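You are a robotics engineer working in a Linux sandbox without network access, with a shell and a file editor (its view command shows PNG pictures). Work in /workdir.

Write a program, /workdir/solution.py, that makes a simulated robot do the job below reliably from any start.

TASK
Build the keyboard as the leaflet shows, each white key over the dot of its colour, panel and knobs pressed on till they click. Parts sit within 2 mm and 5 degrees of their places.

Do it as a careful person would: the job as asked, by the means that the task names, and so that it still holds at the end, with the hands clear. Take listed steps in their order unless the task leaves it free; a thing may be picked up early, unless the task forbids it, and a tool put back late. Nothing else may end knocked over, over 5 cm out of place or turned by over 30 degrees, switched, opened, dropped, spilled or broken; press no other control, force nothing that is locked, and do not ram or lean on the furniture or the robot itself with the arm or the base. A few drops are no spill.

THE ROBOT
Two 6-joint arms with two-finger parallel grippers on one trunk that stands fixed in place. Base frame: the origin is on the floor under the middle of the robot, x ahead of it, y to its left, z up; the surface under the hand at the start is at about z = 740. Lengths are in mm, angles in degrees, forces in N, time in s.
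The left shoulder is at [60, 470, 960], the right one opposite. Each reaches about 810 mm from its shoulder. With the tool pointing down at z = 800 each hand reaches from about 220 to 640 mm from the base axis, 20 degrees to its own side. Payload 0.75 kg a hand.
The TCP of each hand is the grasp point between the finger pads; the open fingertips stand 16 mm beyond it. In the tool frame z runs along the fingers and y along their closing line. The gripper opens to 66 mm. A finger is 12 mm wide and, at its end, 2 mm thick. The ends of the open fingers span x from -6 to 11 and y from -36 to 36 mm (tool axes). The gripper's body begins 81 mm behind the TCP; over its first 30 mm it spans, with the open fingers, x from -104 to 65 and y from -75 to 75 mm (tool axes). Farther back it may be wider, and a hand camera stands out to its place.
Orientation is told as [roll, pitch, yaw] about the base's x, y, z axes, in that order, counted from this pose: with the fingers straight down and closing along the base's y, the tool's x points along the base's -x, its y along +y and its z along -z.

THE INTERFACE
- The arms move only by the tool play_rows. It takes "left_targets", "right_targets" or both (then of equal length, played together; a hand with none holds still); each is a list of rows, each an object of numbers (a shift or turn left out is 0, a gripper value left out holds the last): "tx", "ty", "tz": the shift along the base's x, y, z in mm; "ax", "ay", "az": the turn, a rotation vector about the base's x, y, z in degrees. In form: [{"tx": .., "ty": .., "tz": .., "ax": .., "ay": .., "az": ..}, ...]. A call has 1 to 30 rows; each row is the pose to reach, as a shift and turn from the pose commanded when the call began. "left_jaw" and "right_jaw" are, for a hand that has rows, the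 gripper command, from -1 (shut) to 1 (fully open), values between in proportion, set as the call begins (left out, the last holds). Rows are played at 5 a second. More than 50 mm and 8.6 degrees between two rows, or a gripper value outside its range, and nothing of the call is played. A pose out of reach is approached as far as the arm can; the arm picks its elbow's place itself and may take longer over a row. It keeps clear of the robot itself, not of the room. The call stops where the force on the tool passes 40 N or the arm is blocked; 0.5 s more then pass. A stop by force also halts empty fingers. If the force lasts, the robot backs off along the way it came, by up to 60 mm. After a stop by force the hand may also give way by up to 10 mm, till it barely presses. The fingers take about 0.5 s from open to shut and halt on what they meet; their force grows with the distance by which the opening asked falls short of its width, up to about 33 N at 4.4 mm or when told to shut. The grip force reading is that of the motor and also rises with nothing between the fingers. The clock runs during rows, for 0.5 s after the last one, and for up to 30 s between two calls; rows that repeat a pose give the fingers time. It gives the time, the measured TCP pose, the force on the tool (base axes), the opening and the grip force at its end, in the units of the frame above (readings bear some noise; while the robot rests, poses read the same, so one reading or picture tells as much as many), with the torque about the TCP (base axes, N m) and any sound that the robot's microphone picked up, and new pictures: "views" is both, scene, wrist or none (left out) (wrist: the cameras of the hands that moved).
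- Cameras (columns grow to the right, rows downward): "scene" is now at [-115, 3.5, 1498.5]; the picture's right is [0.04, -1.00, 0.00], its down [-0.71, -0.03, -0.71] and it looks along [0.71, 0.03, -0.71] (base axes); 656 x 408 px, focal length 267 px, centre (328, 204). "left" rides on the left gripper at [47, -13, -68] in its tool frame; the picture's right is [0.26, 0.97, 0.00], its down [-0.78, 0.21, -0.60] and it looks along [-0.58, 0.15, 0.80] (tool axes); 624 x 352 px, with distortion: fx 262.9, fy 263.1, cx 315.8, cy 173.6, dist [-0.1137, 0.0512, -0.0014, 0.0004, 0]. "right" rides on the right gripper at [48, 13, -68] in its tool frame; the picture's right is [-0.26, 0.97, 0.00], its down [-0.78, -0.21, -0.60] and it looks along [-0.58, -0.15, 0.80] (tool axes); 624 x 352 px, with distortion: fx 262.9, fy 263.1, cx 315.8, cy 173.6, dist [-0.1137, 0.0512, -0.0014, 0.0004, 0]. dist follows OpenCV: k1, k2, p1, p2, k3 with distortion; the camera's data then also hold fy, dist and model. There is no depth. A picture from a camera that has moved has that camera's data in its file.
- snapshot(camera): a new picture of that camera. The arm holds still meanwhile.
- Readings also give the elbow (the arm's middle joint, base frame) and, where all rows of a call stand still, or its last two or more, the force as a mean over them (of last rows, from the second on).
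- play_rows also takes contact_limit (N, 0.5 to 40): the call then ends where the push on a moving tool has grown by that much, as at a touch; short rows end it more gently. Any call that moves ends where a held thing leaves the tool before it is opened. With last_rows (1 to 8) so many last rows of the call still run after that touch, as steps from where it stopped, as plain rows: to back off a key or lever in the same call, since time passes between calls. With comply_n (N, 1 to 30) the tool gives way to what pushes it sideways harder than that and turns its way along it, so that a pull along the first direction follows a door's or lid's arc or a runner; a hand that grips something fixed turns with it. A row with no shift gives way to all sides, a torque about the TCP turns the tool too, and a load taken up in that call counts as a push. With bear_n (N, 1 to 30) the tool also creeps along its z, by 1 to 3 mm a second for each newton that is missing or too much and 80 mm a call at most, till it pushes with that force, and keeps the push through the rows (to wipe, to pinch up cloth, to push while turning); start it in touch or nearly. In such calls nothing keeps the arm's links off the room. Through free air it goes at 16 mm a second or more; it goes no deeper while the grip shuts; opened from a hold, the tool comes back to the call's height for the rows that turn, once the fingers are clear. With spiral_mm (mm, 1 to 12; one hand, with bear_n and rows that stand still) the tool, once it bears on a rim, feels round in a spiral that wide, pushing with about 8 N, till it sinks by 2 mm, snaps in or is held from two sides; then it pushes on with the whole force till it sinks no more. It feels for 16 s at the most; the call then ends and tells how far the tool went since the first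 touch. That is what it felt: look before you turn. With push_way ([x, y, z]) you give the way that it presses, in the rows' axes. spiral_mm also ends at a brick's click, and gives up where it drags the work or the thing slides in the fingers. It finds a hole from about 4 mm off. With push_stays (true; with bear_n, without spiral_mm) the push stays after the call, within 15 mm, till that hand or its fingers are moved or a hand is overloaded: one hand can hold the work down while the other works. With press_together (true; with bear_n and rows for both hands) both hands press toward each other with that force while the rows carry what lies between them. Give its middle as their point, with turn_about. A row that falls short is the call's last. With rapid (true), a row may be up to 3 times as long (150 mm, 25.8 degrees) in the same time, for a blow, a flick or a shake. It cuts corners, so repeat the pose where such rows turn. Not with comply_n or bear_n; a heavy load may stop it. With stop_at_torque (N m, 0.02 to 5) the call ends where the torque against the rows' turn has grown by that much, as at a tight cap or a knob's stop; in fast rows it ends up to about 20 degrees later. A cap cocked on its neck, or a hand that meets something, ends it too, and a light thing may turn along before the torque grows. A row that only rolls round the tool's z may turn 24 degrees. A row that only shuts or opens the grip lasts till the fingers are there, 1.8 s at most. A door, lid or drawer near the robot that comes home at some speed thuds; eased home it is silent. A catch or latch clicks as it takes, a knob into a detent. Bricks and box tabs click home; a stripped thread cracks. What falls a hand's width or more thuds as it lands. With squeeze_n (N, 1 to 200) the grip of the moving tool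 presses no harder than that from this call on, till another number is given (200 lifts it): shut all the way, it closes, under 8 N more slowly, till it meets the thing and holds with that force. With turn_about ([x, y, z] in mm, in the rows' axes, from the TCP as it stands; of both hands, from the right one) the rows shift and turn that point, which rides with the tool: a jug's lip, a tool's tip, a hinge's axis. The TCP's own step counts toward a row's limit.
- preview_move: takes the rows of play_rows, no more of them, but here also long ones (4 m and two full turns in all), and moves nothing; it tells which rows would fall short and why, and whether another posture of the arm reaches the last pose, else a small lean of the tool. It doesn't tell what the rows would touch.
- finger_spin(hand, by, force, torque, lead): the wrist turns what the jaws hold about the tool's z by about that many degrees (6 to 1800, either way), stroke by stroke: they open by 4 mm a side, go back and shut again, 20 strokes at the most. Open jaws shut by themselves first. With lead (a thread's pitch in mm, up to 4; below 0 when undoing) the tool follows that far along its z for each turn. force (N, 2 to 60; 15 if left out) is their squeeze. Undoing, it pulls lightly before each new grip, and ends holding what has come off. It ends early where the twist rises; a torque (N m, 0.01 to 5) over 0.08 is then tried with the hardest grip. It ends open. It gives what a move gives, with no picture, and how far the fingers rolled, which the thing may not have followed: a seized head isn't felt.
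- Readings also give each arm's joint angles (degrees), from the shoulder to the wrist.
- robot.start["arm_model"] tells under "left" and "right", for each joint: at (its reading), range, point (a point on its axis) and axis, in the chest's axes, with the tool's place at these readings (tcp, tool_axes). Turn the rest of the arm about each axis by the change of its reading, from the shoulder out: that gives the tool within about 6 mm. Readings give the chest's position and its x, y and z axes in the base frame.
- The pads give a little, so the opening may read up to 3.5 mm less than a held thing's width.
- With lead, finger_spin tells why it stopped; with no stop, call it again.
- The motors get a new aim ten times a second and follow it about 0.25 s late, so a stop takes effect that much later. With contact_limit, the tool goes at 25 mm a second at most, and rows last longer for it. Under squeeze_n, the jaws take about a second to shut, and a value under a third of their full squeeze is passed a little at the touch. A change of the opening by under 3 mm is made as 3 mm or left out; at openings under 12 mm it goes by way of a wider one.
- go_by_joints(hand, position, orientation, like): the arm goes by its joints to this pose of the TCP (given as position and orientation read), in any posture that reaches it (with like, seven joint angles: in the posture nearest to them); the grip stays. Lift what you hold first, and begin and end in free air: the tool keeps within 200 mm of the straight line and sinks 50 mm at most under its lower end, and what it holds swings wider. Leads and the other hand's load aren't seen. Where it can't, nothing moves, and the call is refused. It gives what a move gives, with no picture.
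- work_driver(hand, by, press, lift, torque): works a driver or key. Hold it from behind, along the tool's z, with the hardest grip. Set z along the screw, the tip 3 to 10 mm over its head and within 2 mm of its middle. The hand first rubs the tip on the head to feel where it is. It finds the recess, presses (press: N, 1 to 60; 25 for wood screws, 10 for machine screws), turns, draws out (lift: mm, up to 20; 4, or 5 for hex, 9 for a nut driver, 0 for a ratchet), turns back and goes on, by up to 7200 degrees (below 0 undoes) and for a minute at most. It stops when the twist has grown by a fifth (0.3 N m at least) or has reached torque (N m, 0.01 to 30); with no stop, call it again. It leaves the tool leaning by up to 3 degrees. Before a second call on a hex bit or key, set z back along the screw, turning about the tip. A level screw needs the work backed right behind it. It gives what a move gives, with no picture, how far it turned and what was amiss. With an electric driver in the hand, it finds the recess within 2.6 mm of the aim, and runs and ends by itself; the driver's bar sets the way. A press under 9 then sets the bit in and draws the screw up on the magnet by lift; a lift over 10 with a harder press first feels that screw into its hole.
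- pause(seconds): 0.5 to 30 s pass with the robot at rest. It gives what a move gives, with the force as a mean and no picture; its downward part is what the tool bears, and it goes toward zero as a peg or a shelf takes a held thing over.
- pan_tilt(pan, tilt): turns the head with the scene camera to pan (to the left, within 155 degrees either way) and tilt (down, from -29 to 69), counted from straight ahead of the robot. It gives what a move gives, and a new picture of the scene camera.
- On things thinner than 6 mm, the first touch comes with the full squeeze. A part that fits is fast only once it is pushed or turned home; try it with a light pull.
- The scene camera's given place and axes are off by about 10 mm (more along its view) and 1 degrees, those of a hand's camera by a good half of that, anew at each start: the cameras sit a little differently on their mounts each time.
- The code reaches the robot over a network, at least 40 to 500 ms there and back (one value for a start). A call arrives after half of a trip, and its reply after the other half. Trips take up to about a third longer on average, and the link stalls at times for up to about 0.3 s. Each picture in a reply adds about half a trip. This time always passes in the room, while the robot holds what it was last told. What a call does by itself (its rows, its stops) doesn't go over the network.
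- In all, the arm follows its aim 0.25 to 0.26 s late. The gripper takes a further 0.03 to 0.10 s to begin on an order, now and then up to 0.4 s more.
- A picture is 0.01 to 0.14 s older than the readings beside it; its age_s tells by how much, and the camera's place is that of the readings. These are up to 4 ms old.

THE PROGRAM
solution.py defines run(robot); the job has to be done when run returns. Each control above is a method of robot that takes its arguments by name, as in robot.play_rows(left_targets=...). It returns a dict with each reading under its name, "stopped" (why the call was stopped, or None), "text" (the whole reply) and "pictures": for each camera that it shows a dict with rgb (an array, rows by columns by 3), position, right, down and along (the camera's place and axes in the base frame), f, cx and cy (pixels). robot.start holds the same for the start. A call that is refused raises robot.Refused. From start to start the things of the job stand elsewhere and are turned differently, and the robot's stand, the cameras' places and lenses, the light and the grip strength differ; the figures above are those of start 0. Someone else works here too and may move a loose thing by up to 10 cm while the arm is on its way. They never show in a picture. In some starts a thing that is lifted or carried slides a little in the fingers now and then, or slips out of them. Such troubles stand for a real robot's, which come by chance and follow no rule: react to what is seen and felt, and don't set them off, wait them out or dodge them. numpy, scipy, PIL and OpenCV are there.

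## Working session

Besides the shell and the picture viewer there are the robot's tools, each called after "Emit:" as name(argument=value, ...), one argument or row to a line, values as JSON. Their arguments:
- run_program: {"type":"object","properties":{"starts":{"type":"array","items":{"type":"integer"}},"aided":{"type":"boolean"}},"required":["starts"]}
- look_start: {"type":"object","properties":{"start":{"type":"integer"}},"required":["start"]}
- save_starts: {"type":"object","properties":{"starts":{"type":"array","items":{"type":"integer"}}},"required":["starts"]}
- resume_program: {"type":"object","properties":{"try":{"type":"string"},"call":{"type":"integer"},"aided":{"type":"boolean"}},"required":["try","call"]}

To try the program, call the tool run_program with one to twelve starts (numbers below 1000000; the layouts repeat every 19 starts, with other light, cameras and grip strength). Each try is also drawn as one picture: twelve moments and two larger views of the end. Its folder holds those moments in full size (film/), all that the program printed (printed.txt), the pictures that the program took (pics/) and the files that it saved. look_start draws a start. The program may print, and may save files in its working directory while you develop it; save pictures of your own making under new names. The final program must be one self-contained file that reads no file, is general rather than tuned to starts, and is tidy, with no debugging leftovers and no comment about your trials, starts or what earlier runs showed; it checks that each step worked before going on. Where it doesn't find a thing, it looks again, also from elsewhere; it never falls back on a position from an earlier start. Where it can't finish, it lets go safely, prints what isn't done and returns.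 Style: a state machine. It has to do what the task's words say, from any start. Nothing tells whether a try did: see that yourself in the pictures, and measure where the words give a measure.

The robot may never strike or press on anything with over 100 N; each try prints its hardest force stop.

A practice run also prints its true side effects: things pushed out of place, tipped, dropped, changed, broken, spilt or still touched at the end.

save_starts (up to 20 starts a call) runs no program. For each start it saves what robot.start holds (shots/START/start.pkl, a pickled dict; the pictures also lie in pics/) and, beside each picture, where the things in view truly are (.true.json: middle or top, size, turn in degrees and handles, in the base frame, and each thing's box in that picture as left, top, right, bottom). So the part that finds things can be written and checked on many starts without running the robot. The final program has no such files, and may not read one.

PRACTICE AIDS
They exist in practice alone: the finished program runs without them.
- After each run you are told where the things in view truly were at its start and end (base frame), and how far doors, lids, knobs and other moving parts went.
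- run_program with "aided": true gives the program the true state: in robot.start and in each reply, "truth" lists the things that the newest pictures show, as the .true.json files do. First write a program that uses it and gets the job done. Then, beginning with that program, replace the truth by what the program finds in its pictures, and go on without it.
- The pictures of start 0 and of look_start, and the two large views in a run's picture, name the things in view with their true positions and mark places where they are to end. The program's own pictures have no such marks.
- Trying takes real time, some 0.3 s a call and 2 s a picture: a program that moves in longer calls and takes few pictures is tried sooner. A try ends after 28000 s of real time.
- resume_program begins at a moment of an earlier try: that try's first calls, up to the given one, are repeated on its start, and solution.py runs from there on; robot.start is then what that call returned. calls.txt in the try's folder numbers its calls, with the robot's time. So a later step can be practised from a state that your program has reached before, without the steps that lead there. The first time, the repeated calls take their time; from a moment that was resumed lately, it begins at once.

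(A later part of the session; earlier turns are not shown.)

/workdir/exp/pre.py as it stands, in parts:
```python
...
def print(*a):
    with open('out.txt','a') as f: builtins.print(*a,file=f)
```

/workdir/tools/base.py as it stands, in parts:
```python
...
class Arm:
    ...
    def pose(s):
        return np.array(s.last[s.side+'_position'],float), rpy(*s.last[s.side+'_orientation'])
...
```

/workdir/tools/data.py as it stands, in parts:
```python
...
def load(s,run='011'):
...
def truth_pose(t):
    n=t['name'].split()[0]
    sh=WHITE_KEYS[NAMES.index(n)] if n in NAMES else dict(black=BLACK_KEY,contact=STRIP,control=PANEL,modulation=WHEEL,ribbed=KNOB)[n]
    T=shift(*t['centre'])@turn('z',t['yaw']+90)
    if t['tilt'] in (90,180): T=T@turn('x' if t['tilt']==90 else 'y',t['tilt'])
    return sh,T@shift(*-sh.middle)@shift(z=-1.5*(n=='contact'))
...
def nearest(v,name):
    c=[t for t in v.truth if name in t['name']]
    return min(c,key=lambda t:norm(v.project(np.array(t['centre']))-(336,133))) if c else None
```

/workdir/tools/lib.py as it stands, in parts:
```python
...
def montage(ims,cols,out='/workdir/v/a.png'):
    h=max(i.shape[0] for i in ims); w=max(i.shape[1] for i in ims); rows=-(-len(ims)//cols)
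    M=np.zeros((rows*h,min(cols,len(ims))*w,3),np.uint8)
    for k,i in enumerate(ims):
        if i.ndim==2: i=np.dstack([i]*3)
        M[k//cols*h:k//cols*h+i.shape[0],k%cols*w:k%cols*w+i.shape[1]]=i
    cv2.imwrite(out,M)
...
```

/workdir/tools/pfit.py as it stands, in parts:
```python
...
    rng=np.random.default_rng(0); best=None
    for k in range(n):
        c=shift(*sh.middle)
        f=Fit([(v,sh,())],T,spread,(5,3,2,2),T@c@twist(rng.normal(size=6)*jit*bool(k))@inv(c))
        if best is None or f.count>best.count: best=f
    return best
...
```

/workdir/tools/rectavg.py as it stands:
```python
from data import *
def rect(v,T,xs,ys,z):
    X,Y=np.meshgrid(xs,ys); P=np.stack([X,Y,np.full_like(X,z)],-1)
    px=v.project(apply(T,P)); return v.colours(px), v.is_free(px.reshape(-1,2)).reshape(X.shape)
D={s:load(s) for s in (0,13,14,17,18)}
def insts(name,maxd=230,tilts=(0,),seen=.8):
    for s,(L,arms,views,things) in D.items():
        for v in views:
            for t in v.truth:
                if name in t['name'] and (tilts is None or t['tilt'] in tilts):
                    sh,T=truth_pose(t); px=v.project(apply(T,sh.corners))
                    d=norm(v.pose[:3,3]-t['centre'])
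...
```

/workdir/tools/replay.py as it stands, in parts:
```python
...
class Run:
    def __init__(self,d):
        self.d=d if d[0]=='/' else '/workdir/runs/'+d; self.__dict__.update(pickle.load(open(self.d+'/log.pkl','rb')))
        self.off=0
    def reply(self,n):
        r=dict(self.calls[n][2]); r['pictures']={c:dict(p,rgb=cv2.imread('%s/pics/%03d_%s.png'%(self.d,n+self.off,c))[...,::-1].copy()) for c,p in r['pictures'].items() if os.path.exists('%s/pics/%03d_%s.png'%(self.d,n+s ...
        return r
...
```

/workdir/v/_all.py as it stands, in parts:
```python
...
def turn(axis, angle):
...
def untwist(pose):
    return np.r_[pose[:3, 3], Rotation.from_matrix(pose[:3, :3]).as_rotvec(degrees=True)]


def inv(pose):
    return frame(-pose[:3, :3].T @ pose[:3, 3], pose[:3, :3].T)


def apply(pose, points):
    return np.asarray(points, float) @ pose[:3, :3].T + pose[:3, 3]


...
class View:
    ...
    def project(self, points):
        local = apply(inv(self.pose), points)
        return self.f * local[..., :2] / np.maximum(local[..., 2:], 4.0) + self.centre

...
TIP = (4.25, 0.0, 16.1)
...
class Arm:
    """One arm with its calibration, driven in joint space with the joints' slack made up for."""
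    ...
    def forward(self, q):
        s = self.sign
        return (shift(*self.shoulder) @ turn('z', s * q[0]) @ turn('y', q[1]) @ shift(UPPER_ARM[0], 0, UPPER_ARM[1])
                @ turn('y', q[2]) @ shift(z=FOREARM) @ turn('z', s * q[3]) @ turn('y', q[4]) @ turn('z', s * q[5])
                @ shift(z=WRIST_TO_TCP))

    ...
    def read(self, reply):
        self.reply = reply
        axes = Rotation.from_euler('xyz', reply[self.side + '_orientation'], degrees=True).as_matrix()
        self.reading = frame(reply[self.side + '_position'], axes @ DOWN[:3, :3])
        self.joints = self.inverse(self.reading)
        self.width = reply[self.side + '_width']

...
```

Emit:
run_program(
  starts=[0,13,14],
)

```text
start 0: the program ran to its end; ended at 237 s after 113 calls; force stops 0; side effects: none; picture: runs/016_start0/film.png
truly, at the start (base frame, mm): red dot piano key middle [355.0, 170.0, 757.0], turned -93.0 degrees; black piano key middle [487.0, 55.0, 762.0], turned -88.0 degrees; orange dot piano key middle [312.0, -494.0, 755.0], turned 165.0 degrees; black piano key middle [487.0, 98.0, 762.0], turned -92.0 degrees; yellow dot piano key middle [583.0, -58.0, 757.0], turned -178.0 degrees; green dot piano key middle [450.0, -325.0, 757.0], turned 174.0 degrees; black piano key middle [356.0, 261.0, 762.0], turned -55.0 degrees; teal dot piano key middle [470.0, 326.0, 748.0], turned -6.0 degrees; black piano key middle [498.0, 225.0, 762.0], turned -110.0 degrees; blue dot piano key middle [438.0, -526.0, 748.0], turned -85.0 degrees; black piano key middle [338.0, 332.0, 753.0], turned 62.0 degrees; purple dot piano key middle [337.0, 104.0, 757.0], turned -85.0 degrees; pink dot piano key middle [355.0, -280.0, 757.0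], turned -89.0 degrees; contact strip middle [580.0, -360.0, 761.0], turned -90.0 degrees; modulation wheel middle [495.0, -430.0, 771.0], turned -90.0 degrees; control panel middle [577.0, 140.0, 761.0], turned -90.0 degrees
truly, at the end (base frame, mm): red dot piano key middle [355.0, 170.0, 757.0], turned -93.0 degrees; black piano key middle [487.0, 55.0, 762.0], turned -88.0 degrees; orange dot piano key middle [312.0, -494.0, 755.0], turned 165.0 degrees; black piano key middle [487.0, 98.0, 762.0], turned -92.0 degrees; yellow dot piano key middle [583.0, -58.0, 757.0], turned -178.0 degrees; green dot piano key middle [450.0, -325.0, 757.0], turned 174.0 degrees; black piano key middle [356.0, 261.0, 762.0], turned -55.0 degrees; teal dot piano key middle [470.0, 326.0, 748.0], turned -6.0 degrees; black piano key middle [498.0, 225.0, 762.0], turned -110.0 degrees; blue dot piano key middle [438.0, -526.0, 748.0], turned -85.0 degrees; black piano key middle [338.0, 332.0, 753.0], turned 62.0 degrees; purple dot piano key middle [337.0, 104.0, 757.0], turned -85.0 degrees; pink dot piano key middle [355.0, -280.0, 757.0], turned -89.0 degrees; contact strip middle [580.0, -360.0, 761.0], turned -90.0 degrees; modulation wheel middle [495.0, -430.0, 771.0], turned -90.0 degrees; control panel middle [577.0, 140.0, 761.0], turned -90.0 degrees

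start 13: the program ran to its end; ended at 235 s after 113 calls; force stops 0; side effects: none; picture: runs/016_start13/film.png
truly, at the start (base frame, mm): red dot piano key middle [405.0, 120.0, 757.0], turned -93.0 degrees; black piano key middle [340.0, -19.0, 762.0], turned 2.0 degrees; orange dot piano key middle [405.0, -385.0, 757.0], turned -90.0 degrees; black piano key middle [537.0, 48.0, 762.0], turned -92.0 degrees; yellow dot piano key middle [363.0, -164.0, 757.0], turned -22.0 degrees; green dot piano key middle [493.0, -498.0, 757.0], turned 179.0 degrees; black piano key middle [537.0, 91.0, 762.0], turned -91.0 degrees; teal dot piano key middle [396.0, 237.0, 748.0], turned 96.0 degrees; black piano key middle [429.0, 304.0, 753.0], turned 83.0 degrees; blue dot piano key middle [405.0, -440.0, 757.0], turned -90.0 degrees; black piano key middle [506.0, 228.0, 760.0], turned 26.0 degrees; purple dot piano key middle [405.0, 65.0, 757.0], turned -87.0 degrees; pink dot piano key middle [394.0, -552.0, 751.0], turned -89.0 degrees; contact strip middle [630.0, -410.0, 761.0], turned -90.0 degrees; modulation wheel middle [544.0, -480.0, 771.0], turned -90.0 degrees; control panel middle [627.0, 90.0, 761.0], turned -90.0 degrees
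truly, at the end (base frame, mm): red dot piano key middle [405.0, 120.0, 757.0], turned -93.0 degrees; black piano key middle [340.0, -19.0, 762.0], turned 2.0 degrees; orange dot piano key middle [405.0, -385.0, 757.0], turned -90.0 degrees; black piano key middle [537.0, 48.0, 762.0], turned -92.0 degrees; yellow dot piano key middle [363.0, -164.0, 757.0], turned -22.0 degrees; black piano key middle [537.0, 91.0, 762.0], turned -91.0 degrees; teal dot piano key middle [396.0, 237.0, 748.0], turned 96.0 degrees; black piano key middle [429.0, 304.0, 753.0], turned 83.0 degrees; blue dot piano key middle [405.0, -440.0, 757.0], turned -90.0 degrees; black piano key middle [506.0, 228.0, 760.0], turned 26.0 degrees; purple dot piano key middle [405.0, 65.0, 757.0], turned -87.0 degrees; pink dot piano key middle [394.0, -552.0, 751.0], turned -89.0 degrees; control panel middle [627.0, 90.0, 761.0], turned -90.0 degrees; ribbed knob middle [431.0, -329.0, 757.0], turned 67.0 degrees; keyboard case middle [505.0, -160.0, 778.0], turned -90.0 degrees; keyboard parts board middle [495.0, -160.0, 758.0], turned -90.0 degrees

start 14: the program ran to its end; ended at 213 s after 113 calls; force stops 0; side effects: none; picture: runs/016_start14/film.png
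truly, at the start (base frame, mm): red dot piano key middle [423.0, 355.0, 757.0], turned -48.0 degrees; black piano key middle [537.0, 155.0, 762.0], turned -88.0 degrees; orange dot piano key middle [405.0, -235.0, 757.0], turned -90.0 degrees; black piano key middle [537.0, 198.0, 762.0], turned -92.0 degrees; yellow dot piano key middle [336.0, 116.0, 757.0], turned 47.0 degrees; green dot piano key middle [405.0, -345.0, 757.0], turned -89.0 degrees; black piano key middle [537.0, 241.0, 762.0], turned -91.0 degrees; teal dot piano key middle [598.0, 372.0, 752.0], turned 87.0 degrees; black piano key middle [537.0, 284.0, 762.0], turned -88.0 degrees; blue dot piano key middle [386.0, -426.0, 748.0], turned -75.0 degrees; black piano key middle [537.0, 327.0, 762.0], turned -92.0 degrees; purple dot piano key middle [405.0, 215.0, 757.0], turned -87.0 degrees; pink dot piano key middle [405.0, -180.0, 757.0], turned -89.0 degrees; contact strip middle [630.0, -260.0, 761.0], turned -90.0 degrees; modulation wheel middle [545.0, -330.0, 771.0], turned -90.0 degrees; control panel middle [627.0, 240.0, 761.0], turned -90.0 degrees
truly, at the end (base frame, mm): red dot piano key middle [423.0, 355.0, 757.0], turned -48.0 degrees; black piano key middle [537.0, 155.0, 762.0], turned -88.0 degrees; orange dot piano key middle [405.0, -235.0, 757.0], turned -90.0 degrees; black piano key middle [537.0, 198.0, 762.0], turned -92.0 degrees; yellow dot piano key middle [336.0, 116.0, 757.0], turned 47.0 degrees; green dot piano key middle [405.0, -345.0, 757.0], turned -89.0 degrees; black piano key middle [537.0, 241.0, 762.0], turned -91.0 degrees; teal dot piano key middle [598.0, 372.0, 752.0], turned 87.0 degrees; black piano key middle [537.0, 284.0, 762.0],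 turned -88.0 degrees; blue dot piano key middle [386.0, -426.0, 748.0], turned -75.0 degrees; black piano key middle [537.0, 327.0, 762.0], turned -92.0 degrees; purple dot piano key middle [405.0, 215.0, 757.0], turned -87.0 degrees; pink dot piano key middle [405.0, -180.0, 757.0], turned -89.0 degrees; contact strip middle [630.0, -260.0, 761.0], turned -90.0 degrees; modulation wheel middle [545.0, -330.0, 771.0], turned -90.0 degrees; control panel middle [627.0, 240.0, 761.0], turned -90.0 degrees
```

```bash
cd /workdir/tools; cat > t.py <<'EOF'
from lib import *
class R: start=pickle.load(open('/workdir/shots/0/start.pkl','rb'))
a=Arm(R,'right')
for s in (0,13,14):
    L=pickle.load(open(f'/workdir/runs/016_start{s}/log.pkl','rb')); Z=turn('z',L[0]['q'][0])[:3,:3]; D={}
    for tag in 'F1 F G1 G2 G H1 H I1 I'.split():
        l=[x for x in L if x['tag']==tag]
        dp=D[tag]=np.array([apply(a.forward(x['got']),TIP)-apply(a.forward(x['q']),TIP) for x in l])@Z
        print(s,tag.ljust(3),'dp',dp.mean(0),'sd',dp.std(0),'rms xy %.2f'%np.sqrt((dp[:,:2]**2).sum(1).mean()))
    print('I-I1',(D['I']-D['I1']).mean(0),(D['I']-D['I1']).std(0))
EOF
python3 t.py
```

```text
0 F1  dp [ 0.31 -0.35  1.  ] sd [0.73 0.77 1.05] rms xy 1.16
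0 F   dp [ 0.    0.12 -0.16] sd [0.34 0.38 1.12] rms xy 0.52
0 G1  dp [ 0.2   0.54 -0.09] sd [0.74 0.67 1.11] rms xy 1.15
0 G2  dp [-0.34  0.36 -0.8 ] sd [0.85 0.85 0.89] rms xy 1.30
0 G   dp [-0.39  0.1  -0.8 ] sd [0.71 0.69 1.26] rms xy 1.07
0 H1  dp [-0.33 -0.75 -0.35] sd [1.32 1.3  1.69] rms xy 2.02
0 H   dp [-0.31 -0.15  0.25] sd [0.97 0.72 1.02] rms xy 1.26
0 I1  dp [ 0.19 -0.4   0.86] sd [0.9  1.07 0.8 ] rms xy 1.46
0 I   dp [-0.27 -0.27  0.24] sd [0.88 1.05 1.06] rms xy 1.42
I-I1 [-0.46  0.13 -0.63] [0.78 0.37 1.12]
13 F1  dp [-0.1  -0.14  0.32] sd [1.52 1.33 2.06] rms xy 2.03
13 F   dp [-0.42 -0.01 -0.7 ] sd [0.65 0.33 1.73] rms xy 0.84
13 G1  dp [0.26 0.65 0.47] sd [1.42 1.01 1.73] rms xy 1.88
13 G2  dp [-0.92 -0.27 -1.84] sd [0.76 0.81 1.86] rms xy 1.46
13 G   dp [-0.47 -0.18 -0.67] sd [1.08 0.41 1.84] rms xy 1.26
13 H1  dp [ 0.65 -0.61  1.02] sd [1.56 1.25 2.78] rms xy 2.18
13 H   dp [-0.22  0.1  -0.35] sd [1.06 0.81 1.84] rms xy 1.35
13 I1  dp [0.19 0.12 0.23] sd [1.05 1.11 2.2 ] rms xy 1.54
13 I   dp [ 0.54 -0.11  1.14] sd [1.14 1.04 1.34] rms xy 1.63
I-I1 [ 0.35 -0.23  0.9 ] [0.84 0.68 1.68]
14 F1  dp [-0.11  0.01  0.27] sd [1.77 1.25 0.71] rms xy 2.17
14 F   dp [-0.19 -0.04 -0.62] sd [0.86 0.56 1.43] rms xy 1.05
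14 G1  dp [-0.23 -0.07 -0.53] sd [1.12 0.79 1.37] rms xy 1.39
14 G2  dp [-0.02  0.17 -0.16] sd [0.93 0.6  1.4 ] rms xy 1.12
14 G   dp [0.25 0.12 0.65] sd [0.72 0.66 0.84] rms xy 1.02
14 H1  dp [ 0.35 -0.27  0.6 ] sd [1.22 0.86 1.72] rms xy 1.56
14 H   dp [ 0.15  0.27 -0.19] sd [0.9  0.48 0.89] rms xy 1.06
14 I1  dp [ 0.26 -0.25  0.01] sd [1.71 1.12 1.04] rms xy 2.08
14 I   dp [ 0.65 -0.08  0.05] sd [1.33 0.59 1.33] rms xy 1.59
I-I1 [0.39 0.17 0.03] [0.75 0.78 0.9 ]
```

```bash
cd /workdir/tools; cat > t.py <<'EOF'
from lib import *
ims=[cv2.resize(cv2.imread(f'/workdir/runs/{p}.png'),None,fx=1.0,fy=1.0) for p in ('014_start0/pics/042_right','014_start0/pics/047_right','014_start0/pics/055_right','014_start14/pics/037_left','014_start14/pics/038_left','014_start14/pics/054_left','014_start17/pics/025_left','014_start17/pics/044_right','014_start18/pics/053_left')]
montage(ims,3)
EOF
python3 t.py
```

```text
[ WARN:0@0.413] global loadsave.cpp:275 findDecoder imread_('/workdir/runs/014_start0/pics/047_right.png'): can't open/read file: check file path/integrity
Traceback (most recent call last):
  File "/workdir/tools/t.py", line 2, in <module>
    ims=[cv2.resize(cv2.imread(f'/workdir/runs/{p}.png'),None,fx=1.0,fy=1.0) for p in ('014_start0/pics/042_right','014_start0/pics/047_right','014_start0/pics/055_right','014_start14/pics/037_left','014_start14/pics/038_left','014_start14/pics/054_left','014_start17/pics/025_left','014_start17/pics/044_right','014_start18/pics/053_left')]
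         ~~~~~~~~~~^^^^^^^^^^^^^^^^^^^^^^^^^^^^^^^^^^^^^^^^^^^^^^^^^^^^^^^^^
cv2.error: OpenCV(4.12.0) /io/opencv/modules/imgproc/src/resize.cpp:4208: error: (-215:Assertion failed) !ssize.empty() in function 'resize'
```

```bash
cd /workdir; ls runs/014_start0/pics | grep png | tr '\n' ' '; echo; ls runs/014_start14/pics | grep png | tr '\n' ' '; sed -n 40,56p runs/014_start0/calls.txt; grep -c . runs/014_start0/calls.txt
```

```text
000_left.png 000_right.png 000_scene.png 004_scene.png 005_left.png 007_left.png 008_left.png 009_left.png 011_left.png 012_left.png 014_left.png 015_left.png 019_left.png 022_right.png 024_right.png 025_right.png 026_right.png 028_right.png 029_right.png 031_right.png 032_right.png 036_right.png 037_right.png 039_right.png 040_right.png 042_right.png 043_right.png 045_right.png 046_right.png 048_right.png 049_right.png 052_left.png 054_left.png 055_left.png 056_left.png 058_left.png 061_right.png 062_right.png 069_right.png 070_right.png 078_right.png 
000_left.png 000_right.png 000_scene.png 004_right.png 006_right.png 007_right.png 009_right.png 010_right.png 012_right.png 013_right.png 015_right.png 018_left.png 019_left.png 021_left.png 022_left.png 024_left.png 025_left.png 029_right.png 030_right.png 037_right.png 045_left.png 047_left.png 053_left.png 055_left.png 061_left.png 063_left.png 069_left.png 070_left.png 075_left.png 40 177.7 s play_rows
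41 181.1 s play_rows
42 187.1 s play_rows
43 189.9 s play_rows
44 192.0 s play_rows
45 195.4 s play_rows
46 197.5 s play_rows
47 199.7 s play_rows
48 205.2 s play_rows
49 207.7 s play_rows
50 209.9 s play_rows
51 212.1 s play_rows
52 214.3 s play_rows
53 216.5 s play_rows
54 218.7 s play_rows
55 219.6 s play_rows
55
```

```bash
cd /workdir/tools; python3 - <<'EOF'
s=open('replay.py').read()
s=s.replace("""        self.off=0
""","""        self.files={}
        for c in ('left','right','scene'):
            ns=[n for n,x in enumerate(self.calls) if not isinstance(x[2],str) and c in x[2]['pictures']]
            fs=sorted(glob.glob(self.d+'/pics/*_%s.png'%c),key=lambda f:int(os.path.basename(f).split('_')[0]))
            if len(ns)!=len(fs): builtins.print('pictures',c,len(ns),len(fs))
            self.files.update({(n,c):f for n,f in zip(ns,fs)})
""")
s=s.replace("""cv2.imread('%s/pics/%03d_%s.png'%(self.d,n+self.off,c))""","cv2.imread(self.files[n,c])").replace("""if os.path.exists('%s/pics/%03d_%s.png'%(self.d,n+self.off,c))""","if (n,c) in self.files")
open('replay.py','w').write(s)
EOF
cat > t.py <<'EOF'
from lib import *
ims=[cv2.imread(f'/workdir/runs/{p}.png') for p in ('014_start0/pics/062_right','014_start0/pics/069_right','014_start0/pics/078_right','014_start14/pics/053_left','014_start14/pics/055_left','014_start14/pics/075_left')]
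ims+=[cv2.imread(f) for f in sorted(glob.glob('/workdir/runs/014_start17/pics/*right.png'))[-2:]+sorted(glob.glob('/workdir/runs/014_start18/pics/*left.png'))[-1:]]
montage(ims,3)
EOF
python3 t.py
```

```text
(no output)
```

View /workdir/v/a.png

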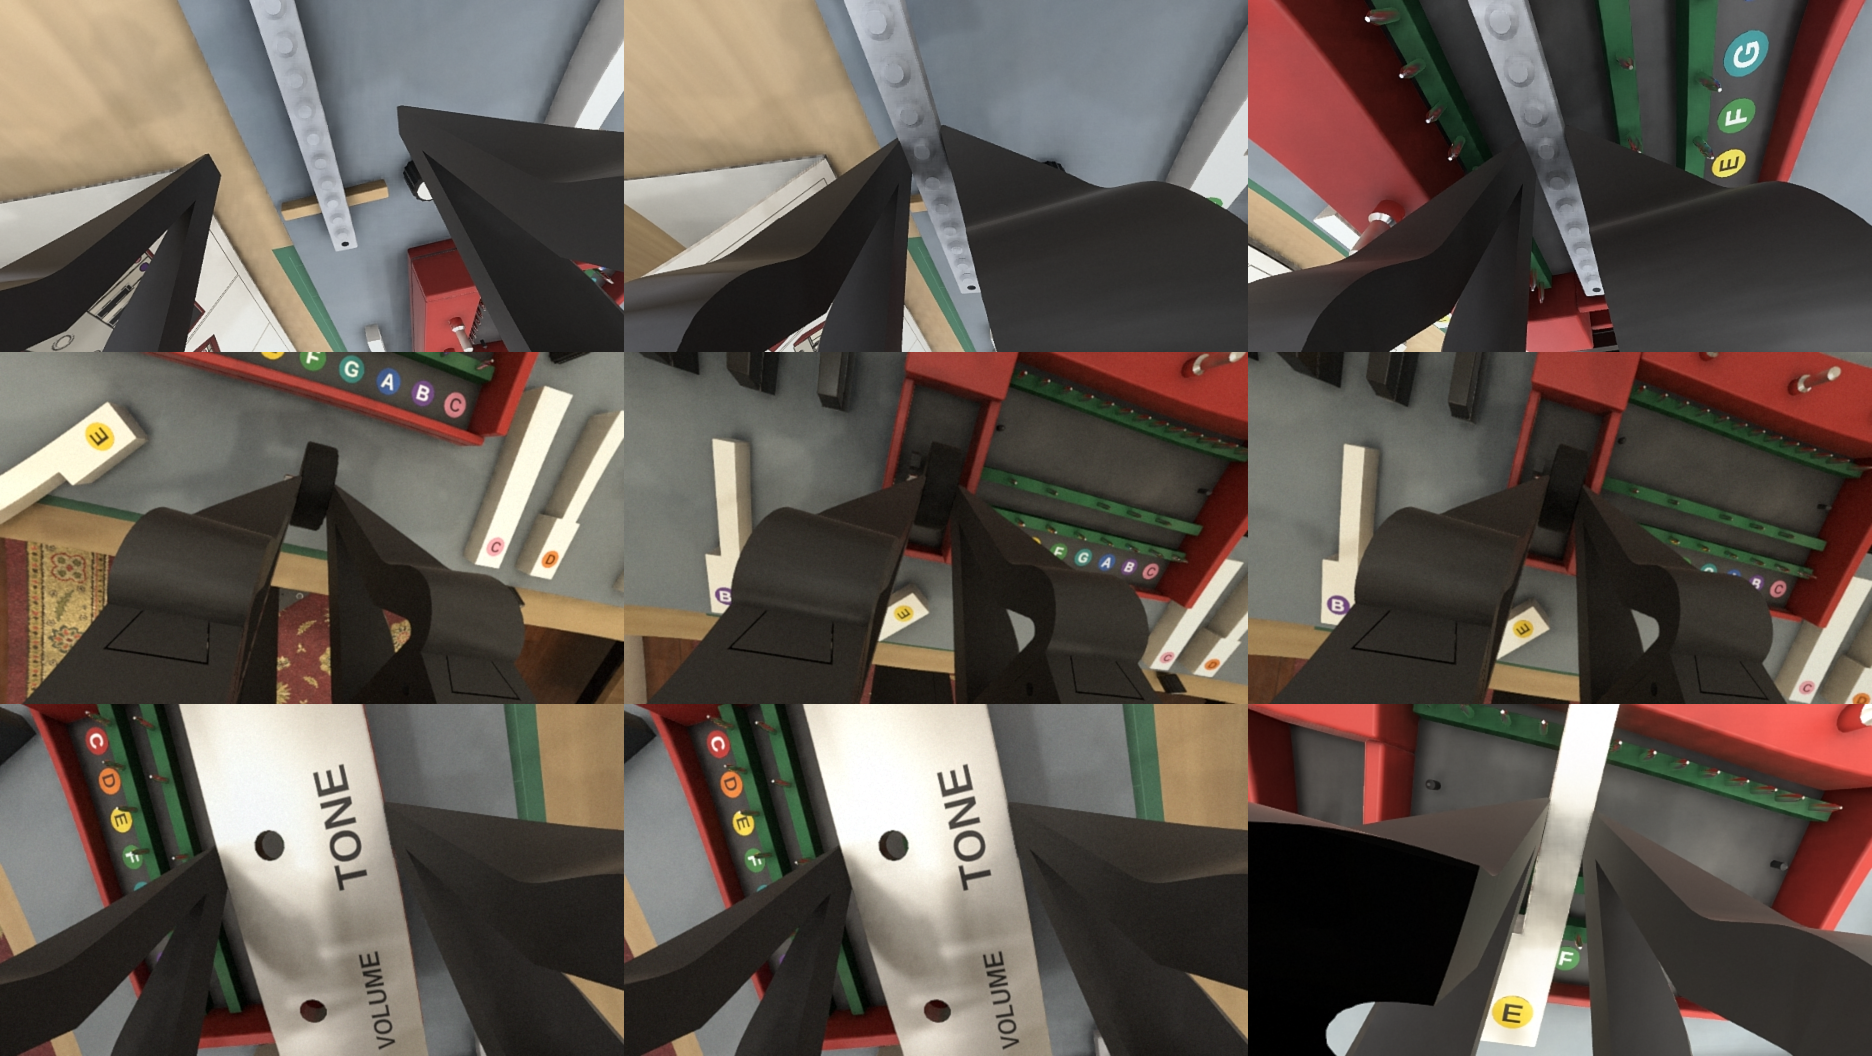

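```bash
cd /workdir; python3 - <<'EOF'
import json,glob
seen={}
for f in glob.glob('shots/*/pics/*.true.json'):
    d=json.load(open(f))
    for t in (d if isinstance(d,list) else d.get('things',d.get('truth'))):
        seen.setdefault(t['name'],t)
for k,v in seen.items(): print({a:b for a,b in v.items() if a!='box'})
EOF
cat tools/data.py; cat tools/pfit.py; ls shots
```

```text
{'name': 'red dot piano key', 'centre': [409.0, 243.0, 757.0], 'size': [22.0, 125.0, 16.0], 'yaw': 80.0, 'tilt': 0, 'foot_top_z': [749.0, 765.0]}
{'name': 'black piano key', 'centre': [629.0, 21.0, 762.0], 'size': [12.0, 76.0, 27.0], 'yaw': -32.0, 'tilt': 0, 'foot_top_z': [749.0, 776.0]}
{'name': 'orange dot piano key', 'centre': [405.0, -285.0, 757.0], 'size': [22.0, 125.0, 16.0], 'yaw': -90.0, 'tilt': 0, 'foot_top_z': [749.0, 765.0]}
{'name': 'yellow dot piano key', 'centre': [330.0, 59.0, 757.0], 'size': [22.0, 125.0, 16.0], 'yaw': 36.0, 'tilt': 0, 'foot_top_z': [749.0, 765.0]}
{'name': 'green dot piano key', 'centre': [505.0, -457.0, 748.0], 'size': [22.0, 125.0, 16.0], 'yaw': 78.0, 'tilt': 0, 'foot_top_z': [740.0, 756.0]}
{'name': 'teal dot piano key', 'centre': [424.0, 336.0, 754.0], 'size': [22.0, 125.0, 16.0], 'yaw': 142.0, 'tilt': 6, 'foot_top_z': [740.0, 769.0]}
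{'name': 'blue dot piano key', 'centre': [348.0, -412.0, 757.0], 'size': [22.0, 125.0, 16.0], 'yaw': -86.0, 'tilt': 0, 'foot_top_z': [749.0, 765.0]}
{'name': 'purple dot piano key', 'centre': [405.0, 165.0, 757.0], 'size': [22.0, 125.0, 16.0], 'yaw': -87.0, 'tilt': 0, 'foot_top_z': [749.0, 765.0]}
{'name': 'pink dot piano key', 'centre': [405.0, -230.0, 757.0], 'size': [22.0, 125.0, 16.0], 'yaw': -89.0, 'tilt': 0, 'foot_top_z': [749.0, 765.0]}
{'name': 'contact strip', 'centre': [630.0, -310.0, 761.0], 'size': [184.0, 14.0, 9.0], 'yaw': -90.0, 'tilt': 0, 'foot_top_z': [757.0, 766.0]}
{'name': 'modulation wheel', 'centre': [544.0, -380.0, 771.0], 'size': [28.0, 40.0, 40.0], 'yaw': -90.0, 'tilt': 15, 'foot_top_z': [746.0, 795.0]}
{'name': 'control panel', 'centre': [627.0, 190.0, 761.0], 'size': [188.0, 55.0, 8.0], 'yaw': -90.0, 'tilt': 0, 'foot_top_z': [757.0, 765.0]}
from lib import *
NAMES=['red','orange','yellow','green','teal','blue','purple','pink']
def load(s,run='011'):
    L=pickle.load(open(f'/workdir/runs/{run}_start{s}/log.pkl','rb'))
    class R: start=L['start']
    arms={k:Arm(R,k) for k in ('left','right')}
    for k,a in arms.items(): a.offsets,a.seat,a.mount=L['cal']['arms'][k]
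    views=[]; things={}
    for tag,side,r in L['views']:
        a=arms[side]; a.read(r); v=a.view(); v.tag=tag; v.side=side; v.truth=r.get('truth',[]); views.append(v)
        for t in v.truth: things[(t['name'],tuple(t['centre']))]=t
    return L,arms,views,list(things.values())
def truth_pose(t):
    n=t['name'].split()[0]
    sh=WHITE_KEYS[NAMES.index(n)] if n in NAMES else dict(black=BLACK_KEY,contact=STRIP,control=PANEL,modulation=WHEEL,ribbed=KNOB)[n]
    T=shift(*t['centre'])@turn('z',t['yaw']+90)
    if t['tilt'] in (90,180): T=T@turn('x' if t['tilt']==90 else 'y',t['tilt'])
    return sh,T@shift(*-sh.middle)@shift(z=-1.5*(n=='contact'))
def crop(v,sh,T,size=(460,330),items=None,gamma=.7,pad=12):
    px=v.project(apply(T,sh.corners)); lo=np.maximum(px.min(0)-pad,0); hi=np.minimum(px.max(0)+pad,v.free.shape[::-1]); sc=min(size[0]/(hi-lo)[0],size[1]/(hi-lo)[1],6)
    return show(v,[(sh,T)] if items is None else items,sc=sc,crop=(*lo,*hi),gamma=gamma)
def nearest(v,name):
    c=[t for t in v.truth if name in t['name']]
    return min(c,key=lambda t:norm(v.project(np.array(t['centre']))-(336,133))) if c else None
from rectavg import *
def multi(v,sh,T,spread,n=14,jit=(3.5,3.5,1,.3,.3,1.5)):
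    rng=np.random.default_rng(0); best=None
    for k in range(n):
        c=shift(*sh.middle)
        f=Fit([(v,sh,())],T,spread,(5,3,2,2),T@c@twist(rng.normal(size=6)*jit*bool(k))@inv(c))
        if best is None or f.count>best.count: best=f
    return best
def pfit(make,theta,items,spread=(4,4,1.5,.5,.5,3),iters=4,hold=3.,minshare=.4,window=2):
    """items: (view,key,guess); make(theta,key)->Shape"""
    names=list(theta); x=np.array([theta[k] for k in names],float); x0=x.copy()
    for it in range(iters):
        cache={}
        def shapes(key):
            if key not in cache:
                b=make(dict(zip(names,x)),key); J=[]
                for i in range(len(x)):
                    for e in (.003,-.003):
                        y=x.copy(); y[i]+=e; o=make(dict(zip(names,y)),key)
                        if o.samples.shape==b.samples.shape and np.abs(o.samples-b.samples)[:,:3].max()<.1: J.append((o.samples-b.samples)[:,:3]/e); break
                    else: J.append(np.zeros((len(b.samples),3)))
                cache[key]=b,np.array(J)
            return cache[key]
        H=np.eye(len(x))/hold**2; g=(x-x0)/hold**2; shares=[]; out=[]
        for v,key,T in items:
            sh,J=shapes(key); f=multi(v,sh,T,spread); out.append((v,sh,f))
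            if f.share<minshare: continue
            shares.append(f.share)
            p,px,ac,w=v.edges(sh,f.pose,window); err,sl=f.misfit(v,p,px,ac)
            idx=np.argmin(norm(p[:,None]-sh.samples[None,:,:3]),1)
            A=np.einsum('knd,nd->nk',J[:,idx],sl[:,:3]); t=w[:,0]/(1+(err/.7)**2)
            B=np.linalg.inv(sl.T@(sl*t[:,None])+np.diag(1/np.array(spread)**2.)/4); C=A.T@(sl*t[:,None])
            H+=A.T@(A*t[:,None])-C@B@C.T; g+=A.T@(t*err)-C@B@(sl.T@(t*err)+untwist(inv(T)@f.pose)/np.array(spread)**2/4)
        x-=np.linalg.solve(H,g)
        print(len(shares),'of',len(items),round(np.mean(shares),2),' '.join(f'{n}={a:.2f}' for n,a in zip(names,x)))
    print('sd',np.sqrt(np.diag(np.linalg.inv(H))))
    return out
0
1
10
11
12
13
14
15
16
17
18
2
3
4
5
6
7
8
9
```

```bash
cd /workdir/tools; cat > t.py <<'EOF'
from data import *
ims=[]
a=cv2.imread('/workdir/runs/014_start0/pics/078_right.png')[0:300,200:380]; ims.append(cv2.resize(a,None,fx=3.2,fy=3.2,interpolation=cv2.INTER_CUBIC))
for s in (0,17):
    L,arms,views,things=load(s)
    v=[v for v in views if 'strip' in str(v.tag)]
    print([x.tag for x in v])
    for w in v[:2]:
        t=nearest(w,'strip'); sh,T=truth_pose(t); px=w.project(apply(T,sh.corners)); lo=np.maximum(px.min(0)-25,0).astype(int); hi=(px.max(0)+25).astype(int)
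        c=np.clip(w.rgb,0,255).astype(np.uint8)[lo[1]:hi[1],lo[0]:hi[0],::-1]
        if c.shape[1]>c.shape[0]: c=np.ascontiguousarray(np.rot90(c))
        k=min(960/c.shape[0],400/c.shape[1]); ims.append(cv2.resize(c,None,fx=k,fy=k,interpolation=cv2.INTER_CUBIC))
h=max(i.shape[0] for i in ims); cv2.imwrite('/workdir/v/a.png',np.hstack([np.pad(i,((0,h-i.shape[0]),(0,0),(0,0))) for i in ims]))
EOF
python3 t.py; cat rectavg.py | head -40
```

```text
[]
[]
from data import *
def rect(v,T,xs,ys,z):
    X,Y=np.meshgrid(xs,ys); P=np.stack([X,Y,np.full_like(X,z)],-1)
    px=v.project(apply(T,P)); return v.colours(px), v.is_free(px.reshape(-1,2)).reshape(X.shape)
D={s:load(s) for s in (0,13,14,17,18)}
def insts(name,maxd=230,tilts=(0,),seen=.8):
    for s,(L,arms,views,things) in D.items():
        for v in views:
            for t in v.truth:
                if name in t['name'] and (tilts is None or t['tilt'] in tilts):
                    sh,T=truth_pose(t); px=v.project(apply(T,sh.corners))
                    d=norm(v.pose[:3,3]-t['centre'])
                    if d<maxd and v.is_free(v.project(apply(T,sh.samples[:,:3]))).mean()>seen: yield s,v,t,sh,T,d
```

```bash
cd /workdir/tools; cat > t.py <<'EOF'
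from pfit import *
ims=[]; acc=[]
xs=np.arange(-12,12,.125); ys=np.arange(-98,98,.125)
for s,v,t,sh,T,d in insts('strip',maxd=260,seen=.6):
    f=multi(v,sh,T,(6,6,3,1,.3,3)); 
    eye=apply(inv(f.pose),v.pose[:3,3]); print(s,v.tag,round(d),round(f.share,2),eye,untwist(inv(T)@f.pose))
    c,fr=rect(v,f.pose,xs,ys,5.9); c=c/np.median(c[:,60:130])*150
    ims.append(np.clip((c-150)*2.5+150,0,255).astype(np.uint8).transpose(1,0,2)[...,::-1])
montage(ims[:6],1)
a=cv2.imread('/workdir/runs/014_start0/pics/078_right.png')[0:300,200:380]; cv2.imwrite('/workdir/v/b.png',cv2.resize(a,None,fx=3.5,fy=3.5,interpolation=cv2.INTER_CUBIC))
EOF
python3 t.py
```

```text
0 contact 148 0.93 [-47.2   68.24 129.09] [ 1.9  -5.62  1.25  0.51  0.17 -0.12]
0 contact 149 0.94 [ 37.29  49.44 140.47] [ 0.48 -4.76  1.33  0.28 -0.39 -0.44]
0 modul 227 0.94 [-121.06 -133.82  142.6 ] [ 1.89 -0.02  1.49 -0.18  0.15 -0.38]
0 green 221 0.94 [-167.38   47.68  138.52] [ 0.75 -2.71  3.41  0.2   0.23 -0.04]
13 contact 151 0.46 [-53.37  74.94 124.69] [ 8.64  0.4   2.5   2.65 -0.32  2.1 ]
13 contact 150 0.37 [-89.24   4.43 129.52] [6.72 3.2  0.13 0.5  0.1  0.3 ]
13 green 216 0.36 [-113.37 -161.34  122.73] [ 5.93  9.5  -7.56 -2.76  0.16 -2.77]
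14 contact 165 0.93 [-78.25 -35.14 150.67] [ 6.6   1.42 -1.1   0.77 -0.26  0.31]
14 contact 165 0.78 [-31.74 -89.85 144.92] [ 6.27  4.29 -1.3   0.47 -0.74  0.12]
14 modul 206 0.9 [-138.34  -90.62  134.95] [ 6.36  1.73  0.48  0.22 -0.2   0.1 ]
17 contact 172 0.95 [-80.43 -64.44 140.68] [-1.58  0.76  1.42  0.25  0.14  0.17]
17 contact 166 0.94 [-64.81 -64.12 141.35] [-1.51  0.87  1.41  0.4   0.16  0.14]
17 modul 183 0.87 [ -56.24 -106.35  146.97] [-1.48  7.46  0.45 -0.3   0.12 -0.25]
17 pink 135 0.94 [ 20.57 -42.67 130.86] [-2.51  0.   -0.03 -0.18 -0.   -0.08]
17 pink 131 0.93 [-32.88 -66.47 110.91] [-1.47  0.46  1.33  0.37  0.01  0.  ]
18 contact 150 0.98 [-13.08 -63.94 140.79] [ 0.91  1.48 -0.33 -0.49  0.   -0.12]
18 contact 162 0.81 [-45.16  -1.27 164.49] [ 2.04 -1.47 -3.62  0.17 -0.53 -0.07]
```

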